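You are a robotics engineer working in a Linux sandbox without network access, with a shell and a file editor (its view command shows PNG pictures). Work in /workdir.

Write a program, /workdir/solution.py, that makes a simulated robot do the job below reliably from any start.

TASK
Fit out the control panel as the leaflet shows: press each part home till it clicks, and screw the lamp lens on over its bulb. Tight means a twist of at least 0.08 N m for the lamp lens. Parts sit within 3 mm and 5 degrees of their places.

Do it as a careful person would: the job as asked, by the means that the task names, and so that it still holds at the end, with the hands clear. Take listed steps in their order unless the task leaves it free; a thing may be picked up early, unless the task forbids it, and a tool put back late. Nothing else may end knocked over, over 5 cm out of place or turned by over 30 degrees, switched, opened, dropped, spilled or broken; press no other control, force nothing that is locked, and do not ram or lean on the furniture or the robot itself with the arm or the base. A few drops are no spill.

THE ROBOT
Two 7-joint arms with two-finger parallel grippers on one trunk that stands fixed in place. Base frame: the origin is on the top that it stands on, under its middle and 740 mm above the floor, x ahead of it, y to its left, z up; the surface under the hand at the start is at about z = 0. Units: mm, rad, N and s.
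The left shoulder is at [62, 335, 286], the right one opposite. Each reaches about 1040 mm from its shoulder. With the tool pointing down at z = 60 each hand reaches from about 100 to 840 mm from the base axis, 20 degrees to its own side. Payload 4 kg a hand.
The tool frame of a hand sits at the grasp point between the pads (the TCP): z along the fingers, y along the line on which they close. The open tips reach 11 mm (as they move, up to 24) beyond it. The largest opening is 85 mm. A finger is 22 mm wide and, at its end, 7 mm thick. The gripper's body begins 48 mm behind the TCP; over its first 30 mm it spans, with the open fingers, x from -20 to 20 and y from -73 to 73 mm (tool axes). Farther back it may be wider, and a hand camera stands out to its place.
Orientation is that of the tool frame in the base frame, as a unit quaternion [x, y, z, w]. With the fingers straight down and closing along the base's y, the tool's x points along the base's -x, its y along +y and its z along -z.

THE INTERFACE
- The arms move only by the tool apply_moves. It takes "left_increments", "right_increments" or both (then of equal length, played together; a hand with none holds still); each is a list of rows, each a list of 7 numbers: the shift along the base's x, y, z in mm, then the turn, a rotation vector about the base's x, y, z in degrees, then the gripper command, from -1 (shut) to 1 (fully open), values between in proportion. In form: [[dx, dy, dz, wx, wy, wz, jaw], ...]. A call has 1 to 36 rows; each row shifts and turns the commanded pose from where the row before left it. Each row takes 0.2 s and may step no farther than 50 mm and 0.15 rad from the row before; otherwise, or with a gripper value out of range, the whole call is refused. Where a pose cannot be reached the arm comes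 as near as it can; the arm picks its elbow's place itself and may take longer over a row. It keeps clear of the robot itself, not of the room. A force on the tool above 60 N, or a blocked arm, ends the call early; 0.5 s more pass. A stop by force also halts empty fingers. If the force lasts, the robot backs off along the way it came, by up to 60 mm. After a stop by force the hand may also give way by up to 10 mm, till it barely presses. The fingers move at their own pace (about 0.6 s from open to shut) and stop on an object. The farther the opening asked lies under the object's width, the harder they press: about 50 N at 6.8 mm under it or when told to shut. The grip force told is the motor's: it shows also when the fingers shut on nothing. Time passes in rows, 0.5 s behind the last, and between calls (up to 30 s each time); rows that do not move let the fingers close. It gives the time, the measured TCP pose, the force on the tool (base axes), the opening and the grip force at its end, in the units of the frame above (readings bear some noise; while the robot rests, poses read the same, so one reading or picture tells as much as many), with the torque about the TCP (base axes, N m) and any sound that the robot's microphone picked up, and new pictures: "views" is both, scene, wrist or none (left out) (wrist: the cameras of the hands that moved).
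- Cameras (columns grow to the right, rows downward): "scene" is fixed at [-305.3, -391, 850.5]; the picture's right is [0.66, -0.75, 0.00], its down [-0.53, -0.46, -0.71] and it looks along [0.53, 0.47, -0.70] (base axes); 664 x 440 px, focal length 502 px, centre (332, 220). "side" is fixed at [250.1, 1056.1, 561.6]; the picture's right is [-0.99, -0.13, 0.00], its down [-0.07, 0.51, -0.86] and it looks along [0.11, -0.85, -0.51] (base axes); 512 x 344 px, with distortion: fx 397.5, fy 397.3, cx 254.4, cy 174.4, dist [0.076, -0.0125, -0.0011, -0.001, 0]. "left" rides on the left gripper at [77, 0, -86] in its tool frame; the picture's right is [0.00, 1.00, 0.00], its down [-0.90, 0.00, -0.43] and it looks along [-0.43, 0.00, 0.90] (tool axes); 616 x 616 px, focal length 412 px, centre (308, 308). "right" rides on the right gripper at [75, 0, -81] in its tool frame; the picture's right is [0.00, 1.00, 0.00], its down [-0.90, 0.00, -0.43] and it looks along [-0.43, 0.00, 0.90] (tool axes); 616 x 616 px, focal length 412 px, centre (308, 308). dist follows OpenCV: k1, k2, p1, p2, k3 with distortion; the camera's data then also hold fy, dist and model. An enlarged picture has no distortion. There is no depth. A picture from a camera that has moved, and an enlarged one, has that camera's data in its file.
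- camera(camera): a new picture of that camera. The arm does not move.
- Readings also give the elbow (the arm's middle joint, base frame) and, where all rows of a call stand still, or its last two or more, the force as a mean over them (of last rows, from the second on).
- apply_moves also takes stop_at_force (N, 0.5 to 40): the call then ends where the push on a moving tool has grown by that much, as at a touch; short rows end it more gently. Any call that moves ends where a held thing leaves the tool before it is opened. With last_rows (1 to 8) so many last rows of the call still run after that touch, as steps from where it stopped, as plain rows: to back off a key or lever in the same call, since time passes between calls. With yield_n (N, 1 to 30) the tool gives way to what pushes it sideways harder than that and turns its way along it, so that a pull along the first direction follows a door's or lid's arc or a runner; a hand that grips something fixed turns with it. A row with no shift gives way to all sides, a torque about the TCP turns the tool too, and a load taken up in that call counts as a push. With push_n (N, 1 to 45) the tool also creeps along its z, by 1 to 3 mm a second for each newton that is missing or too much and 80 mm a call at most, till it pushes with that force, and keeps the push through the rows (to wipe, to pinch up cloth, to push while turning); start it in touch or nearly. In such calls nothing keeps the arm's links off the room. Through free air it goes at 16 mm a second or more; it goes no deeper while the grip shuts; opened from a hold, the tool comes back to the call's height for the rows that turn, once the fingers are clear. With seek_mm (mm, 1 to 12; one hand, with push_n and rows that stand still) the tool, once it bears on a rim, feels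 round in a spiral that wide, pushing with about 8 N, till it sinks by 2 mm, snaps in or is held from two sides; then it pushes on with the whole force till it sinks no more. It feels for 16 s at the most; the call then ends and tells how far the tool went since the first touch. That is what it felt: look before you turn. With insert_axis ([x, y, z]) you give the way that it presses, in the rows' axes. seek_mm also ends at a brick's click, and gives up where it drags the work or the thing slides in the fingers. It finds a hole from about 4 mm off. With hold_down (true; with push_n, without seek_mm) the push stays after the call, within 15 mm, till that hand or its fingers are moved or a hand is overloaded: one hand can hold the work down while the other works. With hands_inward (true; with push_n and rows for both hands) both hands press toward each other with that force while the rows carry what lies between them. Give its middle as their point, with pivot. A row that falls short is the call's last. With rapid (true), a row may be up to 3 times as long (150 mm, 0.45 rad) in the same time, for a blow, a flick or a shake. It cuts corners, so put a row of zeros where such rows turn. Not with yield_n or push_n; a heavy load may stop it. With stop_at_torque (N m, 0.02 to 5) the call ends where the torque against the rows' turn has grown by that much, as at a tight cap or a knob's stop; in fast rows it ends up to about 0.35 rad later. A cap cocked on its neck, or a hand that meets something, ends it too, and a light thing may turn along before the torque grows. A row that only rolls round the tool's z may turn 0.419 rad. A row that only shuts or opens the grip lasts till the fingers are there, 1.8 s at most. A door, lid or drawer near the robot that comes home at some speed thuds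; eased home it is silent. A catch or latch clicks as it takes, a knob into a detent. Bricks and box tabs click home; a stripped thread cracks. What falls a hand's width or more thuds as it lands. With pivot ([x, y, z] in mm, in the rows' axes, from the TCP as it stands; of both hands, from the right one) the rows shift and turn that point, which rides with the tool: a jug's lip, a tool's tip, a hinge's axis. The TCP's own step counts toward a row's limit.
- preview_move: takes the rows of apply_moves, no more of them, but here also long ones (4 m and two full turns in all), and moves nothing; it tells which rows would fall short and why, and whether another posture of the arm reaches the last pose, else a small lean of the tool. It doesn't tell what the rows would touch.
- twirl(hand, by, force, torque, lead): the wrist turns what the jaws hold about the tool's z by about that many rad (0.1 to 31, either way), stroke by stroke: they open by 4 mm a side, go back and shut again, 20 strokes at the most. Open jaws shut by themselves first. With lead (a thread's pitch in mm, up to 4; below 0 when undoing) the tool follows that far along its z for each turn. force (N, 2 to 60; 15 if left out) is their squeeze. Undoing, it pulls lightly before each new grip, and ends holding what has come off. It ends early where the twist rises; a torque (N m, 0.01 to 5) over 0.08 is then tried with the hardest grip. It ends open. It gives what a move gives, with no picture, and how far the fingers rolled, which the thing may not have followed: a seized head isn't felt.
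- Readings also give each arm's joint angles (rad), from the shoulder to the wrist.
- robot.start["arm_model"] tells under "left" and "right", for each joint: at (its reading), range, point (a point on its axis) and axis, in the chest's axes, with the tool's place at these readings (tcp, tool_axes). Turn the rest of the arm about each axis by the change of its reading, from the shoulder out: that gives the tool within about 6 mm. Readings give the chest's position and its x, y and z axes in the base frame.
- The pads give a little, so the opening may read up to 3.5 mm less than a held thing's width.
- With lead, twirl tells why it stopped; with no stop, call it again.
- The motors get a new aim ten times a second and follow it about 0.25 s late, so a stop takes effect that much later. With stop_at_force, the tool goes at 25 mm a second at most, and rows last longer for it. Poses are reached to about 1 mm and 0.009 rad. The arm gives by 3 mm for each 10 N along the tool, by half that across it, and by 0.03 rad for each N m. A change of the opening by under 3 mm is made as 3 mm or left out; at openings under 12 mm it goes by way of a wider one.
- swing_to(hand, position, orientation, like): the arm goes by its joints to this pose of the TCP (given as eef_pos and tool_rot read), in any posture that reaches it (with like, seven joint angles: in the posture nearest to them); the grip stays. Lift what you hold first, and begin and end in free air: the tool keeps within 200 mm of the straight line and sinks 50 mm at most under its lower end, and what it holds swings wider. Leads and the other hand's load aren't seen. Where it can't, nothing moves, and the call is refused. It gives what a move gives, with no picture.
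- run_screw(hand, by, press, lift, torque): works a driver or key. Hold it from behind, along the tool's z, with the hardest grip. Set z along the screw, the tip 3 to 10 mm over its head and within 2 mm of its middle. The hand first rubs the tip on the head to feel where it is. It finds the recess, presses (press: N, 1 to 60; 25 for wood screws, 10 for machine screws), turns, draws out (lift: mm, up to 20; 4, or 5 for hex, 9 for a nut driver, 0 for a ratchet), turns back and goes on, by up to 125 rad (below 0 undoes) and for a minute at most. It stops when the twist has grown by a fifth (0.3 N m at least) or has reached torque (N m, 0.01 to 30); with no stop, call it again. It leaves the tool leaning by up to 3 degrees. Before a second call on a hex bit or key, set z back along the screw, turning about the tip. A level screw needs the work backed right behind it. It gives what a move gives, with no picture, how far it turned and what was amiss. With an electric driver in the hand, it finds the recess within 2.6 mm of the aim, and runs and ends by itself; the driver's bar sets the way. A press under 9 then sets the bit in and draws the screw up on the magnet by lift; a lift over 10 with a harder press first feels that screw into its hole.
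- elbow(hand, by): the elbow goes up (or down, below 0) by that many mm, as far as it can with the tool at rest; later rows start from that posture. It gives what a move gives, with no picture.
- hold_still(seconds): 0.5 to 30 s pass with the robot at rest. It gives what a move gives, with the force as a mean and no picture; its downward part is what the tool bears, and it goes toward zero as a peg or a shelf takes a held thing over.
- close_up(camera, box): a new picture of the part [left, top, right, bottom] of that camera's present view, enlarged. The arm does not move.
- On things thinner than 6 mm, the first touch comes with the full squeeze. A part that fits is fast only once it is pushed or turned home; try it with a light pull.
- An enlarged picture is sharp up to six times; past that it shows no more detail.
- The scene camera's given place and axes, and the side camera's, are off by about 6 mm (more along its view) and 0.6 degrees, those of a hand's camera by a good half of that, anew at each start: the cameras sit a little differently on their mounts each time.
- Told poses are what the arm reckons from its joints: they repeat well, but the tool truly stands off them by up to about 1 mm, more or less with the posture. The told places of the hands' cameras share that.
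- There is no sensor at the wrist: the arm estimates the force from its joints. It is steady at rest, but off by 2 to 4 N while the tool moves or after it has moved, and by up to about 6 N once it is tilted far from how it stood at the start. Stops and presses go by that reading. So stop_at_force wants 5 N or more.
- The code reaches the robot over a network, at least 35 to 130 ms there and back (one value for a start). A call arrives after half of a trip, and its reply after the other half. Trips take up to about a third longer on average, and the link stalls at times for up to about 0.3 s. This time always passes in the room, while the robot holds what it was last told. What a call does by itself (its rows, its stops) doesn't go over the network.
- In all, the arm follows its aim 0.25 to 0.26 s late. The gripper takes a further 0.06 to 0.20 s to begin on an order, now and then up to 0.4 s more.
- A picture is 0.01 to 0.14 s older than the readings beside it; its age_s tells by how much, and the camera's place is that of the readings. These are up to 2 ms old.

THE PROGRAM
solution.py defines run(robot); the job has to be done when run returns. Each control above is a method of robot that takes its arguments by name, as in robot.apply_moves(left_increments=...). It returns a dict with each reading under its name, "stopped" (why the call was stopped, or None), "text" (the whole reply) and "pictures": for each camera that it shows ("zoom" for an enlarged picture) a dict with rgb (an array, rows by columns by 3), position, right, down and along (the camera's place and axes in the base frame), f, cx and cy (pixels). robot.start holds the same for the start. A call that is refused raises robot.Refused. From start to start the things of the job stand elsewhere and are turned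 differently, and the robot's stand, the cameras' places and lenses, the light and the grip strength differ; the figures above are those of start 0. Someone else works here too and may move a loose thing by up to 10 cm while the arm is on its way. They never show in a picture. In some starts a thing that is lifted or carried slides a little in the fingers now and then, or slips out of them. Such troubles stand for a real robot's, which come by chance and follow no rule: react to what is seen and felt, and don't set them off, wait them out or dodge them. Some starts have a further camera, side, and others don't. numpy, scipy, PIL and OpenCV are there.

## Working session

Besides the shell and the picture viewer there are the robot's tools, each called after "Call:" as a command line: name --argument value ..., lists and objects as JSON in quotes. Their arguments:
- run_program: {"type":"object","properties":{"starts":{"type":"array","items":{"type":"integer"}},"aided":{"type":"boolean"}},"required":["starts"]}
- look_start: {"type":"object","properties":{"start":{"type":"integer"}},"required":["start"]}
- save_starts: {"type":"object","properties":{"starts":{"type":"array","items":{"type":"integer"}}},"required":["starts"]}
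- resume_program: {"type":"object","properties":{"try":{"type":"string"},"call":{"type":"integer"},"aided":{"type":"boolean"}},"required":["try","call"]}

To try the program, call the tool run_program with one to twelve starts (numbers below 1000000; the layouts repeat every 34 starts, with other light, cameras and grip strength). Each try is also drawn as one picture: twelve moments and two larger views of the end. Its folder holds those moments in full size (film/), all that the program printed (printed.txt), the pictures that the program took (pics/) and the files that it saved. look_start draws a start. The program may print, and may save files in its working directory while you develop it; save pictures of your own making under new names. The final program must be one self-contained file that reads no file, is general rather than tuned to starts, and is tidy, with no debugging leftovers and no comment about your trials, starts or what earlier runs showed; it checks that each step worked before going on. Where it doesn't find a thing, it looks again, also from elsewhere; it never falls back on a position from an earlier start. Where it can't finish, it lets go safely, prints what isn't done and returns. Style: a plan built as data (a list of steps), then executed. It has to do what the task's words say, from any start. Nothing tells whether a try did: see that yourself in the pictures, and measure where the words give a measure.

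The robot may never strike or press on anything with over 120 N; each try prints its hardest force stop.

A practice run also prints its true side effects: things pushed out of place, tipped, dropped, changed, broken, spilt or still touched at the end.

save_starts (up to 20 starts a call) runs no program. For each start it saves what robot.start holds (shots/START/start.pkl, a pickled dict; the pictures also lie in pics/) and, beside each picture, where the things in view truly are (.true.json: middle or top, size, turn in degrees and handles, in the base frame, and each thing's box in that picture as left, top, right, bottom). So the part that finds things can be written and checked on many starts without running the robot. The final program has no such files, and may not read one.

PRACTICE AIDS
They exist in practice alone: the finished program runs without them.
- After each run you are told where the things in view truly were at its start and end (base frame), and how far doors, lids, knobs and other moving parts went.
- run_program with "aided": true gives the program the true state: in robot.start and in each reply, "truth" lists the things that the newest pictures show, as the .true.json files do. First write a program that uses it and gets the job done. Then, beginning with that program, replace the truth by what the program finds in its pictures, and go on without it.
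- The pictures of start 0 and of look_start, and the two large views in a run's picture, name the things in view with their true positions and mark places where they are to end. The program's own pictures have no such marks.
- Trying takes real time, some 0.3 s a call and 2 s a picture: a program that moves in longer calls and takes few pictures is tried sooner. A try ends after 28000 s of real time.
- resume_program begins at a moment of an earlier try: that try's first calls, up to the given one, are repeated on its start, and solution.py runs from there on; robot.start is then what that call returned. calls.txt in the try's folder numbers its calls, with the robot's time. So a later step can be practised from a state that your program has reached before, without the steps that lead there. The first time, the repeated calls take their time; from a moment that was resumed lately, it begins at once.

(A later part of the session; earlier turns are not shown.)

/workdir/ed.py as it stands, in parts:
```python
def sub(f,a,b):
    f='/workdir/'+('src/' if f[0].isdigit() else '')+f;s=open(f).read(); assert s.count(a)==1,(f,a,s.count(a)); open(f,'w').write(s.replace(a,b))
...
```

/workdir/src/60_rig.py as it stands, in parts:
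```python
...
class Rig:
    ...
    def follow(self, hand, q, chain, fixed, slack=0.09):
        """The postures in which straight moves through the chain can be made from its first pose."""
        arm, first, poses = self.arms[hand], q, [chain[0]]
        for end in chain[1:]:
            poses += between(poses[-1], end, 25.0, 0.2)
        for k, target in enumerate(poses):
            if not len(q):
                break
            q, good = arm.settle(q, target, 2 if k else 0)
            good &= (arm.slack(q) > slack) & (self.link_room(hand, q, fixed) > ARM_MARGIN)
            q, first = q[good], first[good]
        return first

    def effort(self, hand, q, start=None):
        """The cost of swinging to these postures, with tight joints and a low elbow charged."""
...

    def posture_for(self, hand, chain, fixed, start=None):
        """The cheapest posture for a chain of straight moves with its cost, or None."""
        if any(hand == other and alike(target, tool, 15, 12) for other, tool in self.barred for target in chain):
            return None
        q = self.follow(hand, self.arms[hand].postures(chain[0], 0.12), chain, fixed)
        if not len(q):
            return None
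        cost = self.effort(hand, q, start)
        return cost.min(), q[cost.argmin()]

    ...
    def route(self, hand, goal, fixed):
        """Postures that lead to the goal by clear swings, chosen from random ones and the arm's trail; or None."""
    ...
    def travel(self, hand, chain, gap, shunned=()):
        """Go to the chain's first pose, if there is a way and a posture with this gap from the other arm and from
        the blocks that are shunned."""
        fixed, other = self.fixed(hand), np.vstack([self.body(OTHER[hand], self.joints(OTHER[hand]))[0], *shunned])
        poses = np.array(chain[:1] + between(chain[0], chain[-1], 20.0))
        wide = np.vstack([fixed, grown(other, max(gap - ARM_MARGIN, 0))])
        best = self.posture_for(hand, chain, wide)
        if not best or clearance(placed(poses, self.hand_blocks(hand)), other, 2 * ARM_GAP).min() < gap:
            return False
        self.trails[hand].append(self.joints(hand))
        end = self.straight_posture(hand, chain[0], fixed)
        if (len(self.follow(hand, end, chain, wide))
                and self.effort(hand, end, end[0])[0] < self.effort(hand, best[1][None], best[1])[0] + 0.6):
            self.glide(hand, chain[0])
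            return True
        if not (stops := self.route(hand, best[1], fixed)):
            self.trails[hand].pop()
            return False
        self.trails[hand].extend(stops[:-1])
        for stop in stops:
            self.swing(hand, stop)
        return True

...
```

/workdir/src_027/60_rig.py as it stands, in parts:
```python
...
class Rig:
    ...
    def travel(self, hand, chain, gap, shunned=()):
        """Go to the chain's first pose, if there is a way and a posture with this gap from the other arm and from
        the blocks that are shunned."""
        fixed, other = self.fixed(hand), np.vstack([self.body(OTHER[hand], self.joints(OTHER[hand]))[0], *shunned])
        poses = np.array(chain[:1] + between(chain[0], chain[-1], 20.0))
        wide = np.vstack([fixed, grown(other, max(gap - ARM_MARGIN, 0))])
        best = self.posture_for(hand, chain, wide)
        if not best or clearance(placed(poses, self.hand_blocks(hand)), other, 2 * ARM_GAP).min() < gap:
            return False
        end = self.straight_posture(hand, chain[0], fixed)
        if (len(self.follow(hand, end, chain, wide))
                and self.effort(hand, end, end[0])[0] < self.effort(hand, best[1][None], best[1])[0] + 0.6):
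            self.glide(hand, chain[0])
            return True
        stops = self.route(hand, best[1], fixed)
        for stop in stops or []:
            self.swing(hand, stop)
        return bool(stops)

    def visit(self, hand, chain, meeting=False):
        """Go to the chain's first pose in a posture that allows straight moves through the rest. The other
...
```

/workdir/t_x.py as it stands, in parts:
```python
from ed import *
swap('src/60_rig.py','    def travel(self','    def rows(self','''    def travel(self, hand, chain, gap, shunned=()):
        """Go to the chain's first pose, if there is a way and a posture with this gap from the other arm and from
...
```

```bash
cd /workdir && cat src/65_choices.py src/70_eyes.py; cat t_route.py; cat ed.py; cat rep.py
```

```text
# How far above its seat a part is when it first can touch the panel's fittings.
LEAD_IN = {"link plug": 8.8, "fuse": 10.5, "timer": 10.0, "relay": 8.2, "bulb": 9.0, "lens": 27.0,
           "green button": 8.3, "black button": 8.3, "red button": 8.3}
STAND_OFF = 45.0
PEEP = 58.0
STEEPEST = 62.0
STANDS_UPRIGHT = ("relay", "timer", "lens", "green button", "black button", "red button")
STANDS_ON_TOP = ("link plug", "fuse", "relay", "timer", "green button", "black button")


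def pick_chain(tool):
    """The straight way in to a grip, from where the hand looks at the part."""
    return [backed(tool, max(70, (92 - tool[2, 3]) / -tool[2, 2])), tool]


def seat_chain(kind, tool):
    return [raised(tool, LEAD_IN[kind] + 60), tool]


def fingertips(point, slant, yaw=0):
    """The tool's pose at which the lowest edge of its shut fingers lies at a point."""
    R = turn(Z, yaw) @ turn(Y, slant) @ DOWN
    return pose(R, point - R @ [-10 * np.sign(R[2, 0].round(3)), 0, tip_reach(0)])


def over_bench(grips, T):
    """Which grips on a part at the pose T keep the gripper off the bench's top."""
    good, up = np.zeros(len(grips), bool), (T @ grips["pose"])[:, 2]
    for width in np.unique(grips["width"]):
        own, blocks = grips["width"] == width, closing_blocks(width, 5)
        low = up[own, 3:] + up[own, :3] @ blocks[:, :3].T - blocks[:, 15]
        for k in range(3):
            low -= np.abs(up[own, :3] @ blocks[:, 3 * k + 3:3 * k + 6].T) * blocks[:, 12 + k]
        good[own] = (low[:, :2].min(1) > 1.5) & (low[:, 2:].min(1) > 6)
    return good


def layings(part, grip, steady=True):
    """The poses, at the origin, in which a part can be laid down from a grip; the best first. Unless they
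    have to be steady, the last are those from which it will topple."""
    closing, back, options = grip["pose"][:3, 1], -grip["pose"][:3, 2], []
    rolls = part.kind not in SYMMETRY
    sides = [back * [1, 1, 0] + 0.01 * np.cross(Z, closing) + 1e-4 * X] if rolls else [X, Y]
    ups = [(Z, part.kind in STANDS_UPRIGHT, 1.5), (-Z, part.kind in STANDS_ON_TOP, -1.5), (back, grip["rough"], -3)]
    for up, stands, merit in ups + [(s * side, True, -rolls) for side in sides for s in (1, -1)]:
        R = frame(up, closing + 1e-3 * SKEW).T
        T = pose(R, Z * -(part.model.corners @ R[2]).min())
        if (stands or not steady) and slant_of(T @ grip["pose"]) < STEEPEST and over_bench(grip[None], raised(T, 3 if steady else 9))[0]:
            options.append((merit + 9 * stands - slant_of(T @ grip["pose"]) / 45, T))
    return [T for _, T in sorted(options, key=lambda option: -option[0])]


def best_of_each(grips, scores):
    """The best grip of each attitude and width with its score, the best first."""
    order = np.argsort(-scores)[:np.isfinite(scores).sum()]
    keys = np.column_stack([grips["pose"][order, :3, 1:3].reshape(-1, 6).round(2) + 0.0, grips["width"][order]])
    return [(scores[k], grips[k]) for k in order[np.sort(np.unique(keys, axis=0, return_index=True)[1])]]


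class Choices:
    """Chooses grips, hands and places for bringing one part to one seat, or just out of the way."""

    def __init__(self, rig, bench, part, seat=None, without=()):
        self.rig, self.bench, self.part, self.seat = rig, bench, part, seat
        self.grips = np.concatenate([grips_of(part.kind, part.model), grabs_of(part.model, part.pose)])
        if part.kind in SYMMETRY:
            self.grips = np.concatenate([self.grips, pinches_of(part.model)])
        self.obstacles = np.vstack([bench.obstacles([part, *without]), TRUNK, rig.columns])
        self.fixed, self.costs = rig.fixed(), {}

    def cost(self, hand, chain):
        """The effort of going to a chain of straight moves; infinite where the arm can't follow it."""
        key = hand, *(chain[-1][:3] * [10, 10, 10, 0.05]).round().ravel()
        if key not in self.costs:
            self.costs[key] = (self.rig.posture_for(hand, chain, self.fixed) or [np.inf])[0]
        return self.costs[key]

    def seating(self, hand, grip):
        """The best pose of the part in its seat for this hand and grip, or None."""
        options = []
        for T in self.seat @ np.array(spins(self.part.kind)):
            cost = self.cost(hand, seat_chain(self.part.kind, T @ grip["pose"]))
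            if np.isfinite(cost) and (room := grip_room(grip[None], T, self.obstacles, 4.5, 10)[0]) > 0.5:
                options.append((cost - room / 3, T))
        return min(options, key=lambda option: option[0])[1] if options else None

    def takeover(self, taker, held, like=None):
        """The score and the grip by which a hand best takes the part from the other, to fit it; or None."""
        grips = self.grips[self.grips["fits"]]
        leaving = placed(np.array([backed(held["pose"], d) for d in (0, 15, 40)]), closing_blocks(held["width"], 4.5))
        giver, bulk = np.vstack(leaving), np.vstack(leaving[:, -BULKY:])
        room = grip_room(grips, HERE, giver, 4.5)
        scores = (grips["merit"] + np.minimum(room, 4.5) / 10 - slant_of(grips["pose"]) / 50
                  - 3 * np.maximum(-0.5 - grips["pose"][:, :3, 2] @ held["pose"][:3, 2], 0))
        if like is not None:
            scores += 0.5 * (turn_between(grips["pose"], like) < 22)
        for score, grip in best_of_each(grips, np.where(room > 1.5, scores, -np.inf))[:14]:
            way = placed(np.array([backed(grip["pose"], d) for d in (12, 28, STAND_OFF)]), closing_blocks(grip["width"], 4.5))
            apart = clearance(way[:, -BULKY:], bulk, 15).min() > 14 and clearance(way, giver, 3).min() > 1.5
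            if apart and self.seating(taker, grip) is not None:
                return score, grip
        return None

    def candidates(self, usable, bonus, looking):
        """Grips by which the part can be taken where it lies, with their scores."""
        tools = self.part.pose @ self.grips["pose"]
        scores = self.grips["merit"] + bonus - 0.4 * (slant_of(tools) / 45) ** 2
        if looking:
            scores += 0.15 * (turn_between(tools, self.rig.tool(looking)) < 22)
        usable = np.flatnonzero(usable & (slant_of(tools) < STEEPEST))
        usable = usable[over_bench(self.grips[usable], self.part.pose)]
        room = grip_room(self.grips[usable], self.part.pose, self.obstacles)
        least = np.where(self.grips["rough"][usable], self.part.margin, max(self.part.margin, MARGIN))
        scores = np.where(room > least, scores[usable] + 0.25 * np.sqrt(np.clip(room, 0, 4)), -np.inf)
        return best_of_each(self.grips[usable], scores)

    def pick(self, looking=None, onward=False):
        """The best hand and grip for picking the part up, and what follows: fit, pass or, unless the grip has to
        lead onward, a mere shift to another place."""
        bare, wide, rough, options = self.grips["bare"], self.grips["width"] > 26, self.grips["rough"], []
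        ways = [] if onward else [("shift", ~rough, -0.6 - self.part.shifts), ("shift", rough, -1.0 - self.part.shifts)]
        if self.seat is not None:
            camera_in_way = self.grips["pose"][:, 2, 0] > 0.3
            spared = np.where(wide, 0.7 + np.clip(bare, -5, 20) / 70, np.minimum(bare, 20) / 20) - 0.3 * camera_in_way
            ways = [("fit", self.grips["fits"], 1.0), ("pass", ((bare > 9) | wide) & ~rough, spared - 0.6)] + ways
        for way, usable, bonus in ways:
            for score, grip in self.candidates(usable, bonus, looking)[:100]:
                if score < max([option[0] for option in options], default=-np.inf):
                    break
                chain = pick_chain(self.part.pose @ grip["pose"])
                path = placed(np.array(between(*chain, 15.0)[:-1]), closing_blocks(grip["width"], LEAST_SPARE))
                peep = placed(chain[0], gripper_blocks(min(max(PEEP, grip["width"] + 16), OPEN)))
                if (clearance(path, self.obstacles, 2).min() < min(self.part.margin, MARGIN)
                        or clearance(peep, np.vstack([self.fixed, LOW_AIR]), 4)[0] < 3
                        or way == "shift" and not layings(self.part, grip)):
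                    continue
                for hand in HANDS:
                    cost = self.cost(hand, chain)
                    cost += max(np.linalg.norm(self.part.middle - self.rig.arms[hand].shoulder) - 550, 0) / 50
                    if not np.isfinite(cost) or way == "fit" and self.seating(hand, grip) is None:
                        continue
                    if taking := (self.takeover(OTHER[hand], grip) if way == "pass" else [1.3]):
                        loss = 0.02 * cost + 0.05 * (hand != looking) + 0.6 * max(1.3 - taking[0], 0)
                        options.append((score - loss, hand, grip, way))
        return max(options, key=lambda option: option[0])[1:] if options else None

    def meeting(self, giver, taking):
        """The pose of the giving hand at which the other one can come in to its grip, or None."""
        taker, relative = OTHER[giver], inverse(self.part.grip["pose"]) @ taking["pose"]
        vee = frame(-Z - relative[:3, 2] - 0.01 * X, Z - relative[:3, 2])
        facing = frame(Z, -SIDE[giver] * Y)
        angles = grid_of(range(-60, 61, 20), (-30, -15, 0, 15, 30), (-60, -30, 0, 30, 60)).reshape(-1, 3)
        turns = Rotation.from_euler("ZXY", angles, degrees=True).as_matrix() @ facing @ vee.T
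        places = grid_of((260, 330, 400), range(-300, 301, 75), (115, 150, 200, 260)).reshape(-1, 3)
        beside = np.abs(apply(inverse(self.bench.panel.pose), places)[:, 1]) > 200
        merit = (-places[:, 2] / 50 + beside - np.linalg.norm(places - self.rig.tool(giver)[:3, 3], axis=1) / 400)[:, None]
        merit = (merit - np.abs(angles) @ [0.01, 0.02, 0.02]).ravel()
        tools = poses_of(np.tile(turns, (len(places), 1, 1)), places.repeat(len(turns), 0))
        for hand, own in ((giver, tools), (taker, tools @ backed(relative, STAND_OFF / 2))):
            span = np.linalg.norm(own[:, :3, 3] - 290 * own[:, :3, 2] - self.rig.arms[hand].shoulder, axis=1)
            merit -= np.maximum(np.abs(span - 480) - 170, 0) / 15
        pair = np.vstack([self.rig.hand_blocks(giver), placed(relative, gripper_blocks(OPEN))])
        order = np.argsort(-merit)[:3000]
        order, options = order[clearance(placed(tools[order], pair), np.vstack([self.fixed, LOW_AIR]), 30) > 25], []
        for k in order[:150]:
            chains = {giver: [tools[k], backed(tools[k], 70)], taker: [backed(tools[k] @ relative, STAND_OFF + 15), tools[k] @ relative]}
            postures = {hand: self.rig.posture_for(hand, chains[hand], self.fixed) for hand in HANDS}
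            if all(postures.values()):
                left, right = (self.rig.links(hand, postures[hand][1])[0] for hand in HANDS)
                if clearance(left, right[0], 40)[0] > 35:
                    options.append((merit[k] - 0.3 * sum(cost for cost, _ in postures.values()), tools[k]))
            if len(options) == 12:
                break
        return max(options, key=lambda option: option[0])[1] if options else None

    def supposing(self, T):
        """The choices that there would be with the part at another pose."""
        return Choices(self.rig, self.bench, Thing(self.part.kind, self.part.model, T), self.seat, [self.part])

    def resting(self):
        """The tool's pose for laying the held part on a free place, best one from which it can go to its seat; or None."""
        part, grip, found = self.part, self.part.grip, []
        spots = apply(self.bench.panel.pose, grid_of(range(-220, 240, 20), range(-500, 501, 20), [0]).reshape(-1, 3))
        free = clearance(rod(spots, spots + 80 * Z, 1)[:, None], self.obstacles, 110)
        merit = np.sqrt(np.maximum(free, 0)) / 2 - np.linalg.norm(spots - part.middle, axis=1) / 400
        for arm in self.rig.arms.values():
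            merit += 1.5 * (np.abs(np.linalg.norm((spots - arm.shoulder)[:, :2], axis=1) - 480) < 185)
        merit[free < part.model.radius + 8] = -np.inf
        for _ in range(16):
            if not np.isfinite(merit.max()):
                break
            spot, options = spots[merit.argmax()], []
            merit -= 3 * np.maximum(1 - np.linalg.norm(spots - spot, axis=1) / 150, 0)
            for (rank, T), yaw in itertools.product(enumerate(layings(part, grip) or layings(part, grip, False)), range(0, 360, 45)):
                laid = pose(turn(Z, yaw), spot) @ shift(*-apply(T, part.model.middle)[:2]) @ T
                if grip_room(grip[None], laid, self.obstacles, 8, 12)[0] > 10:
                    options.append((self.cost(part.hand, pick_chain(laid @ grip["pose"])) + 20 * rank + RANDOM.uniform(0, 1), laid))
            for cost, laid in sorted(options, key=lambda option: option[0])[:2]:
                if np.isfinite(cost):
                    onward = self.supposing(laid).pick(onward=True)
                    found.append((slant_of(laid @ onward[1]["pose"]) if onward else 90, laid @ grip["pose"]))
                    if found[-1][0] < 20:
                        return found[-1][1]
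        return min(found, key=lambda option: option[0])[1] if found else None

    def touching(self, point, way):
        """The hand and the tool's pose for pressing on a point with shut fingers and moving along a way; or None."""
        for slant in (0, 20, 40):
            options = []
            for hand, yaw in itertools.product(HANDS, range(0, 360, 30)):
                tool = fingertips(point, slant, yaw)
                chain = [raised(tool, 70), tool, shift(*way) @ tool]
                path = np.array(between(*chain[:2], 10.0) + between(*chain[1:], 10.0))
                if (room := clearance(placed(path, gripper_blocks(0)), self.obstacles, 8).min()) > 1.5:
                    options.append((self.cost(hand, chain) - room / 3, hand, tool))
            if options and np.isfinite(min(option[0] for option in options)):
                return min(options, key=lambda option: option[0])[1:]
        return None

    def dragging(self):
        """The hand, the tool's pose and the way for dragging the part by its top to where it can be taken; or None."""
        part, ways = self.part, []
        eye, down = apply(inverse(part.pose), part.middle + 100 * Z), -part.pose[2:3, :3]
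        top = part.middle + Z * (100 - min(solid.entry(eye, down)[0] for solid in part.model.solids))
        for length, angle in itertools.product((12, 24, 45, 70), range(0, 360, 30)):
            way = length * turn(Z, angle) @ X
            path = np.array([shift(*way * share) @ raised(part.pose, 2) for share in np.linspace(0, 1, 9)])
            room = clearance(placed(path, part.model.blocks), self.obstacles, 40)
            end = apply(inverse(self.bench.panel.pose), part.middle + way)[:2]
            if room.min() > min(room[0], 0) - 1 and (end > BENCH_LOW + 50).all() and (end < BENCH_HIGH - 50).all():
                choices = self.supposing(shift(*way) @ part.pose)
                grips = choices.candidates(True, 0, None)
                rolling = (part.kind not in SYMMETRY) * abs(way @ np.cross(Z, part.pose[:3, 2]))
                ways.append((len(grips) ** 0.5 + room[-1] / 10 - length / 25 - rolling / 5 + RANDOM.normal(0, 0.3), way, choices))
        for _, way, choices in sorted(ways, key=lambda option: -option[0])[:12]:
            if (touch := self.touching(top, way)) and choices.pick():
                return *touch, way
        return None
CLEAR_SIGHT = unit([-0.2, 0, 1])
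AHEAD, ACROSS = (180, 150, 210), (90, -90, 60, -60)
FIRST_LOOKS = ((310, 110, (90, 135)), (330, 300, (180, 135)), (200, 0, (180, 90)))


class Eyes:
    """Takes pictures with the hands' cameras and keeps the knowledge of the bench up to date."""

    def __init__(self, rig, bench):
        self.rig, self.bench, self.cameras = rig, bench, {}
        for hand in HANDS:
            view = View(rig.reading["pictures"][hand], hand, 1e3)
            self.cameras[hand] = Camera(inverse(rig.tool(hand)) @ view.told, view.f, view.centre, view.rgb)

    def look(self, hand, spot=None, radius=0.0):
        """A view of everything, or an enlarged one of what lies around a spot."""
        rig, camera = self.rig, self.cameras[hand]
        rig.call("hold_still", seconds=0.5)
        box, distance = np.r_[0, 0, camera.size], 480.0
        if spot is not None:
            pixel, distance = camera.project(apply(camera.pose @ inverse(rig.tool(hand) @ camera.pose @ self.bench.mounts[hand]), spot))
            half = int(np.clip(radius * camera.f / distance, 52, camera.size.min() / 2))
            pixel = np.clip(pixel.round(), half, camera.size - half)
            box = np.r_[pixel - half, pixel + half]
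        view = View(rig.robot.close_up(camera=hand, box=[int(side) for side in box])["pictures"]["zoom"], hand, distance)
        view.robot = screens(rig.own_blocks())
        return view

    def face(self, spot, distance, hands, yaws, tilt=0.0):
        """Bring the camera of an empty hand to where it sees the spot above the fingers; gives the hand or None."""
        options, fixed, hands = [], self.rig.fixed(), [hand for hand in hands if hand not in self.rig.loads]
        for lean in (tilt, tilt - 35, tilt + 25):
            for hand, yaw in itertools.product(hands, yaws):
                R = turn(Z, yaw) @ DOWN @ turn(Y, -lean)
                tool = pose(R, spot - R @ (self.cameras[hand].eye + distance * CLEAR_SIGHT))
                free = clearance(placed(tool, self.rig.hand_blocks(hand)), np.vstack([fixed, LOW_AIR]), 30)[0] > 25
                if free and self.in_sight(spot, tool, hand) and (best := self.rig.posture_for(hand, [tool], fixed)):
                    options.append((best[0] + max(-SIDE[hand] * tool[1, 3], 0) / 100, hand, tool))
            if options:
                break
        for _, hand, tool in sorted(options, key=lambda option: option[0])[:2]:
            try:
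                self.rig.visit(hand, [tool])
                self.rig.set_jaw(hand, OPEN)
                other = self.rig.body(OTHER[hand], self.rig.joints(OTHER[hand]))
                if clearance(other, rod(spot, tool[:3, 3], 1)[None], 100)[0] < 0.25 * distance:
                    self.rig.park(OTHER[hand])
                return hand
            except Trouble:
                continue
        return None

    def in_sight(self, spot, tool, hand):
        """Whether neither the leaflet nor the robot's stand would hide the spot."""
        eye = apply(tool, self.cameras[hand].eye)
        tall = np.vstack([TRUNK, self.rig.columns] + [thing.blocks for thing in self.bench.furniture[:1]])
        return clearance(rod(eye, spot + 45 * unit(eye - spot), 1)[None], tall, 1)[0] > 0

    def find_panel(self):
        views = []
        for x, y, yaws in FIRST_LOOKS:
            for hand in HANDS:
                if self.face(np.array([x, SIDE[hand] * y, 0.0]), 480, [hand], [SIDE[hand] * yaw for yaw in yaws]):
                    views.append(self.look(hand))
            if views and self.bench.find_panel(views):
                return views
        raise Missing("the panel is nowhere to be seen")

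    def sweep(self, stations):
        """Views of places on the bench, each given with the camera's distance, the hand's yaws and its tilt."""
        views = []
        for place, distance, yaws, tilt in stations:
            if hand := self.face(place, distance, HANDS, yaws, tilt):
                views.append(self.look(hand))
        return views

    def stations(self, places, distance, yaws, tilt=0.0):
        """Stations for a sweep over places that are given from the panel's middle."""
        return [(apply(self.bench.panel.pose, (x, y, 0)), distance, yaws, tilt) for x, y in places]

    def overview(self):
        stations = []
        for s in (1, -1):
            stations += self.stations([(150, s * 110), (-190, s * 150), (-190, s * 440), (110, s * 420)], 480, AHEAD)
            stations += self.stations([(-20, s * 400)], 480, ACROSS[:2])
        return stations

    def survey(self):
        """Find the panel, calibrate the cameras on it, and find the furniture and the parts."""
        bench = self.bench
        views = self.find_panel()
        for hand in HANDS:
            s = SIDE[hand]
            for x, y, yaw in ((0, 0, s * 90), (-20, s * 70, 180), (0, -s * 20, -s * 90)):
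                if self.face(apply(bench.panel.pose, (x, y, 20)), 300, [hand], (yaw, yaw - 25, yaw + 25)):
                    views.append(self.look(hand))
        bench.calibrate(views)
        views += self.sweep(self.overview())
        bench.find_furniture(views)
        self.confirm(bench.find_parts(views))

    def confirm(self, finds):
        """Take a close look at the best of some faint finds, and add those that prove to be missing parts."""
        bench, tried = self.bench, []
        for part in finds:
            fresh = all(np.linalg.norm(part.middle - place) > 20 for kind, place in tried if kind == part.kind)
            if len(tried) < 6 and fresh and bench.missing(part.kind) and bench.plausible(part):
                tried.append((part.kind, part.middle))
                if view := self.study(part, []):
                    T, share = pinpoint(part.model, part.pose, bench.prepare([view]))
                    part.pose = tidied(part.kind, bench.settled(part, T, view.eye))
                    if bench.trust(part.model, T, share, [view]) + share > PROOF and bench.plausible(part):
                        bench.adopt(part)
                    else:
                        bench.refuted.append(tried[-1])

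    def tours(self):
        """Sweeps for a search: around the leads, in the panel, over the whole bench, and from ever other sides."""
        leads, self.bench.leads = self.bench.leads[-2:], []
        yield [(lead, 330, yaws, 0) for lead in leads for yaws in (AHEAD + (0,), ACROSS, (135, -135, 45, -45))]
        yield [station for yaws in (AHEAD, (90, 60), (-90, -60)) for station in self.stations([(0, 80), (0, -80)], 250, yaws)]
        yield self.overview() + self.stations([(0, 0)], 400, AHEAD)
        rows = [[(x, y) for y in range(-540, 541, 216)] for x in (190, -30, -230)]
        for yaws, tilt in ((AHEAD, 0), (ACROSS, 15), ((135, -135, 0), 25)):
            yield self.stations(rows[0] + rows[1][::-1] + rows[2], 330, yaws, tilt)

    def search(self, kinds):
        """Look till no part of these kinds is missing, or there is nowhere left to look."""
        for stations in self.tours():
            if not any(map(self.bench.missing, kinds)):
                break
            if views := self.sweep(stations):
                self.bench.review(views)
                self.confirm(self.bench.find_parts(views))

    def study(self, part, seen):
        """A close view of a part from above, from a side that the views so far lack; or None."""
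        ways = [np.degrees(np.arctan2(*(view.eye - part.middle)[1::-1])) + 180 for view in seen]
        yaws = sorted(range(0, 360, 45), key=lambda yaw: sum(math.cos(math.radians(yaw - way)) for way in ways))
        for distance, choice in itertools.product((230, 320), (yaws[:3], yaws)):
            if hand := self.face(part.middle, distance, HANDS, choice):
                return self.look(hand, part.middle, part.model.radius + 30)
        return None
exec(open('/workdir/dbg.py').read())
CASES=[('034_start2034',257,'timer',None),('034_start2034',265,'timer',None),('034_start2034',352,'relay',(394,-110)),('027_start119',618,'red button',None),('027_start118',244,'fuse',None)]
class Got(Exception): pass
for run,call,kind,near in CASES:
    w=at(run,call); rig=w.rig
    c=call
    while not os.path.exists(f'/workdir/runs/{run}/ck/{c}.pkl'): c-=1
    rig.barred=pickle.load(open(f'/workdir/runs/{run}/ck/{c}.pkl','rb'))[3]
    parts=w.bench.loose(kind); part=min(parts,key=lambda p:np.linalg.norm(p.middle[:2]-near) if near else not p.hand)
    ch=w.choices(part,w.bench.vacancy(kind))
    if part.hand:
        hand=part.hand; m=ch.meeting(hand,ch.takeover(OTHER[hand],part.grip)[1]); chain=[m,backed(m,70)]
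    else:
        hand,grip,way=ch.pick(); chain=pick_chain(part.pose@grip['pose'])
    for c in range(call-25,call):
        f=f'/workdir/runs/{run}/ck/{c}.pkl'
        if os.path.exists(f):
            rd=pickle.load(open(f,'rb'))[4]; q=np.array(rd[hand+'_joint angles'])
            if rd[hand+'_eef_pos'][2]>85 and (not rig.trails[hand] or np.abs(q-rig.trails[hand][-1]).max()>.02): rig.trails[hand].append(q)
    rig.park(OTHER[hand],chain)
    fixed=rig.fixed(hand); best=rig.posture_for(hand,chain,fixed)
    print(run,call,hand,chain[0][:3,3],'start',rig.joints(hand),'goal',best and best[1])
    if best:
        t=time.time(); r=[rig.route(hand,best[1],fixed) for s in range(4)]
        print('   ',[x and len(x) for x in r],(time.time()-t)/4,'room',clearance(rig.body(hand,np.array([rig.joints(hand),best[1]])),np.vstack([fixed,LOW_AIR]),60))
        q=rig.follow(hand,rig.arms[hand].postures(chain[0],.12),chain,fixed)
        if not any(r):
            for g,e in zip(q,rig.effort(hand,q)): print('      ',g,round(e,1),[bool(rig.route(hand,g,fixed)) for _ in range(2)],rig.link_room(hand,g[None],fixed))
def sub(f,a,b):
    f='/workdir/'+('src/' if f[0].isdigit() else '')+f;s=open(f).read(); assert s.count(a)==1,(f,a,s.count(a)); open(f,'w').write(s.replace(a,b))
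def swap(f,a,b,new):
    f='/workdir/'+('src/' if f[0].isdigit() else '')+f;s=open(f).read();i=s.index(a);j=s.index(b,i+1) if b else len(s);open(f,'w').write(s[:i]+new+s[j:])
"""rep.py RUNPREFIX: troubles per try"""
import sys,glob,re,itertools
for f in sorted(glob.glob(f'/workdir/runs/{sys.argv[1]}*/log.txt')):
    L=open(f).read().split('\n');print('--',f.split('/')[3],'views',sum(l.startswith('  view') for l in L),[l for l in L if l.startswith('=====')][-1].split('cpu')[-1],
      'pass',sum(' > pass' in l for l in L),'put',sum(' > put' in l for l in L),'drag',sum(' > drag' in l for l in L),'tamp',sum(' > tamp' in l for l in L),'heard',{k:sum(k in l for l in L) for k in ('thud',"'pop")if any(k in l for l in L)})
    T=[(i+1,l[4:150]) for i,l in enumerate(L) if l.startswith('!!!') and 'fitted out' not in l]
    for k,g in itertools.groupby(T,key=lambda t:t[1]):
        g=list(g);print('   ',g[0][0],f'x{len(g)}' if len(g)>1 else '',k)
    for i,l in enumerate(L):
        if 'out of reach, app' in l: print('   ',i+1,'SHORT',l[l.index('(row'):][:90] if '(row' in l else l[-90:])
        if 'passed its limit' in l: print('   ',i+1,'FORCE',l[:170])
```

```bash
cd /workdir && grep -n "posture_for" src/*.py && PYTHONPATH=. python3 - <<'E'
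from ed import *
sub('60_rig.py','''    def posture_for(self, hand, chain, fixed, start=None):
        """The cheapest posture for a chain of straight moves with its cost, or None."""''','''    def posture_for(self, hand, chain, fixed, unlike=None):
        """The cost of the cheapest posture for a chain of straight moves and that posture, or None."""''')
sub('60_rig.py','''        if not len(q):
            return None
        cost = self.effort(hand, q, start)
''','''        if unlike is not None:
            q = q[np.abs(q - unlike).max(1) > 1.5]
        if not len(q):
            return None
        cost = self.effort(hand, q)
''')
sub('60_rig.py','''        if not (stops := self.route(hand, best[1], fixed)):
            self.trails[hand].pop()
''','''        stops = self.route(hand, best[1], fixed)
        if not stops and (best := self.posture_for(hand, chain, wide, unlike=best[1])):
            stops = self.route(hand, best[1], fixed)
        if not stops:
            self.trails[hand].pop()
''')
E
cat src/30_arm.py; ./mk.sh tail.py && timeout 550 python3 dry.py 25 runs/021_start25/ck/77.pkl | tail -20
```

```text
src/60_rig.py:152:    def posture_for(self, hand, chain, fixed, start=None):
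src/60_rig.py:258:        best = self.posture_for(hand, chain, wide)
src/60_rig.py:292:        if need := len(chain) and self.posture_for(OTHER[hand], chain, fixed):
src/65_choices.py:75:            self.costs[key] = (self.rig.posture_for(hand, chain, self.fixed) or [np.inf])[0]
src/65_choices.py:167:            postures = {hand: self.rig.posture_for(hand, chains[hand], self.fixed) for hand in HANDS}
src/70_eyes.py:37:                if free and self.in_sight(spot, tool, hand) and (best := self.rig.posture_for(hand, [tool], fixed)):
class Arm:
    """Kinematics of one arm, from the model that the robot tells."""

    def __init__(self, model, chest):
        unwound, points, axes = chest, [], []
        for point, axis, angle in zip(model["point"], model["axis"], model["at"]):
            points.append(apply(unwound, point))
            axes.append(unwound[:3, :3] @ unit(axis))
            back = Rotation.from_rotvec(-unit(axis) * angle).as_matrix()
            unwound = unwound @ pose(back, point - back @ point)
        self.points, self.axes = np.array(points), np.array(axes)
        self.tool = unwound @ pose(np.array(model["tool_axes"]).T, model["tcp"])
        self.limits = np.array(model["range"], float)
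        self.signs = np.sign((self.axes * [Z, Y, Z, Y, Z, Y, Z]).sum(1))
        self.shoulder = np.r_[self.points[0, :2], self.points[1, 2]]
        self.cross = np.array([np.cross(np.eye(3), axis) for axis in self.axes])

    def forward(self, q):
        """Joint points, joint axes and tool poses for a batch of postures."""
        q = np.atleast_2d(q)
        R, t = np.tile(np.eye(3), (len(q), 1, 1)), np.zeros((len(q), 3))
        points, axes = np.empty((len(q), 7, 3)), np.empty((len(q), 7, 3))
        sin, cos = np.sin(q)[..., None, None], np.cos(q)[..., None, None]
        turns = np.eye(3) + sin * self.cross + (1 - cos) * (self.cross @ self.cross)
        for i in range(7):
            points[:, i] = R @ self.points[i] + t
            axes[:, i] = R @ self.axes[i]
            R = R @ turns[:, i]
            t = points[:, i] - R @ self.points[i]
        tool = np.tile(np.eye(4), (len(q), 1, 1))
        tool[:, :3, :3] = R @ self.tool[:3, :3]
        tool[:, :3, 3] = R @ self.tool[:3, 3] + t
        return points, axes, tool

    def settle(self, q, target, rounds=4):
        """The postures nearest to q that reach the target, and which of them do."""
        q = np.array(q, float, ndmin=2)
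        for k in range(rounds + 1):
            points, axes, tool = self.forward(q)
            twist = Rotation.from_matrix(target[..., :3, :3] @ tool[:, :3, :3].swapaxes(1, 2)).as_rotvec()
            error = np.hstack([target[..., :3, 3] - tool[:, :3, 3], 300 * twist])
            if k == rounds:
                return q, np.abs(error).max(1) < 1.0
            J = np.concatenate([np.cross(axes, tool[:, None, :3, 3] - points), 300 * axes], 2)
            q += (J @ np.linalg.solve(J.swapaxes(1, 2) @ J + 25 * np.eye(6), error[..., None]))[..., 0]

    def slack(self, q):
        """The least room that any joint has left, with the straight elbow counted early."""
        room = np.minimum(q - self.limits[:, 0], self.limits[:, 1] - q)
        return np.minimum(room.min(-1), q[..., 3] - 0.25)

    def postures(self, target, slack=0.1):
        """Postures that reach a tool pose, with the elbow swivelled to various places."""
        upper, fore = self.points[3, 2] - self.points[1, 2], self.points[5, 2] - self.points[3, 2]
        wrist = target[:3, 3] - target[:3, 2] * (self.tool[2, 3] - self.points[5, 2])
        span = np.linalg.norm(wrist - self.shoulder)
        if not 235 < span < upper + fore - 3:
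            return np.empty((0, 7))
        along = unit(wrist - self.shoulder)
        up = unit(Z - along * along[2] - 1e-3 * X)
        swivel = np.radians(np.arange(-90, 91, 15))[:, None]
        side = up * np.cos(swivel) + np.cross(along, up) * np.sin(swivel)
        lift = math.acos((upper ** 2 + span ** 2 - fore ** 2) / (2 * upper * span))
        bend = math.acos((span ** 2 - upper ** 2 - fore ** 2) / (2 * upper * fore))
        link, hinge = along * math.cos(lift) + side * math.sin(lift), np.cross(side, along)
        shoulder = np.stack([np.cross(hinge, link), hinge, link], 2)
        hand = (shoulder @ turn(Y, math.degrees(bend))).swapaxes(1, 2) @ target[:3, :3] @ self.tool[:3, :3].T
        q = np.array([np.column_stack([a, np.full(len(a), bend), b])
                      for a in self.ball_angles(shoulder) for b in self.ball_angles(hand)])
        q = q.reshape(-1, 7) * self.signs
        q = q[self.slack(q) > slack - 0.06]
        if len(q):
            q, reached = self.settle(q, target)
            q = q[reached & (self.slack(q) > slack)]
        return q

    @staticmethod
    def ball_angles(R):
        """Both sets of z, y, z angles of these rotations."""
        return [np.column_stack([np.arctan2(s * R[:, 1, 2], s * R[:, 0, 2]),
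                                 s * np.arccos(np.clip(R[:, 2, 2], -1, 1)),
                                 np.arctan2(s * R[:, 2, 1], -s * R[:, 2, 0])]) for s in (1, -1)]
2657 solution.py
The panel is fitted out. | troubles 0 calls 419
25 sim 712 calls 419 cpu 48
```

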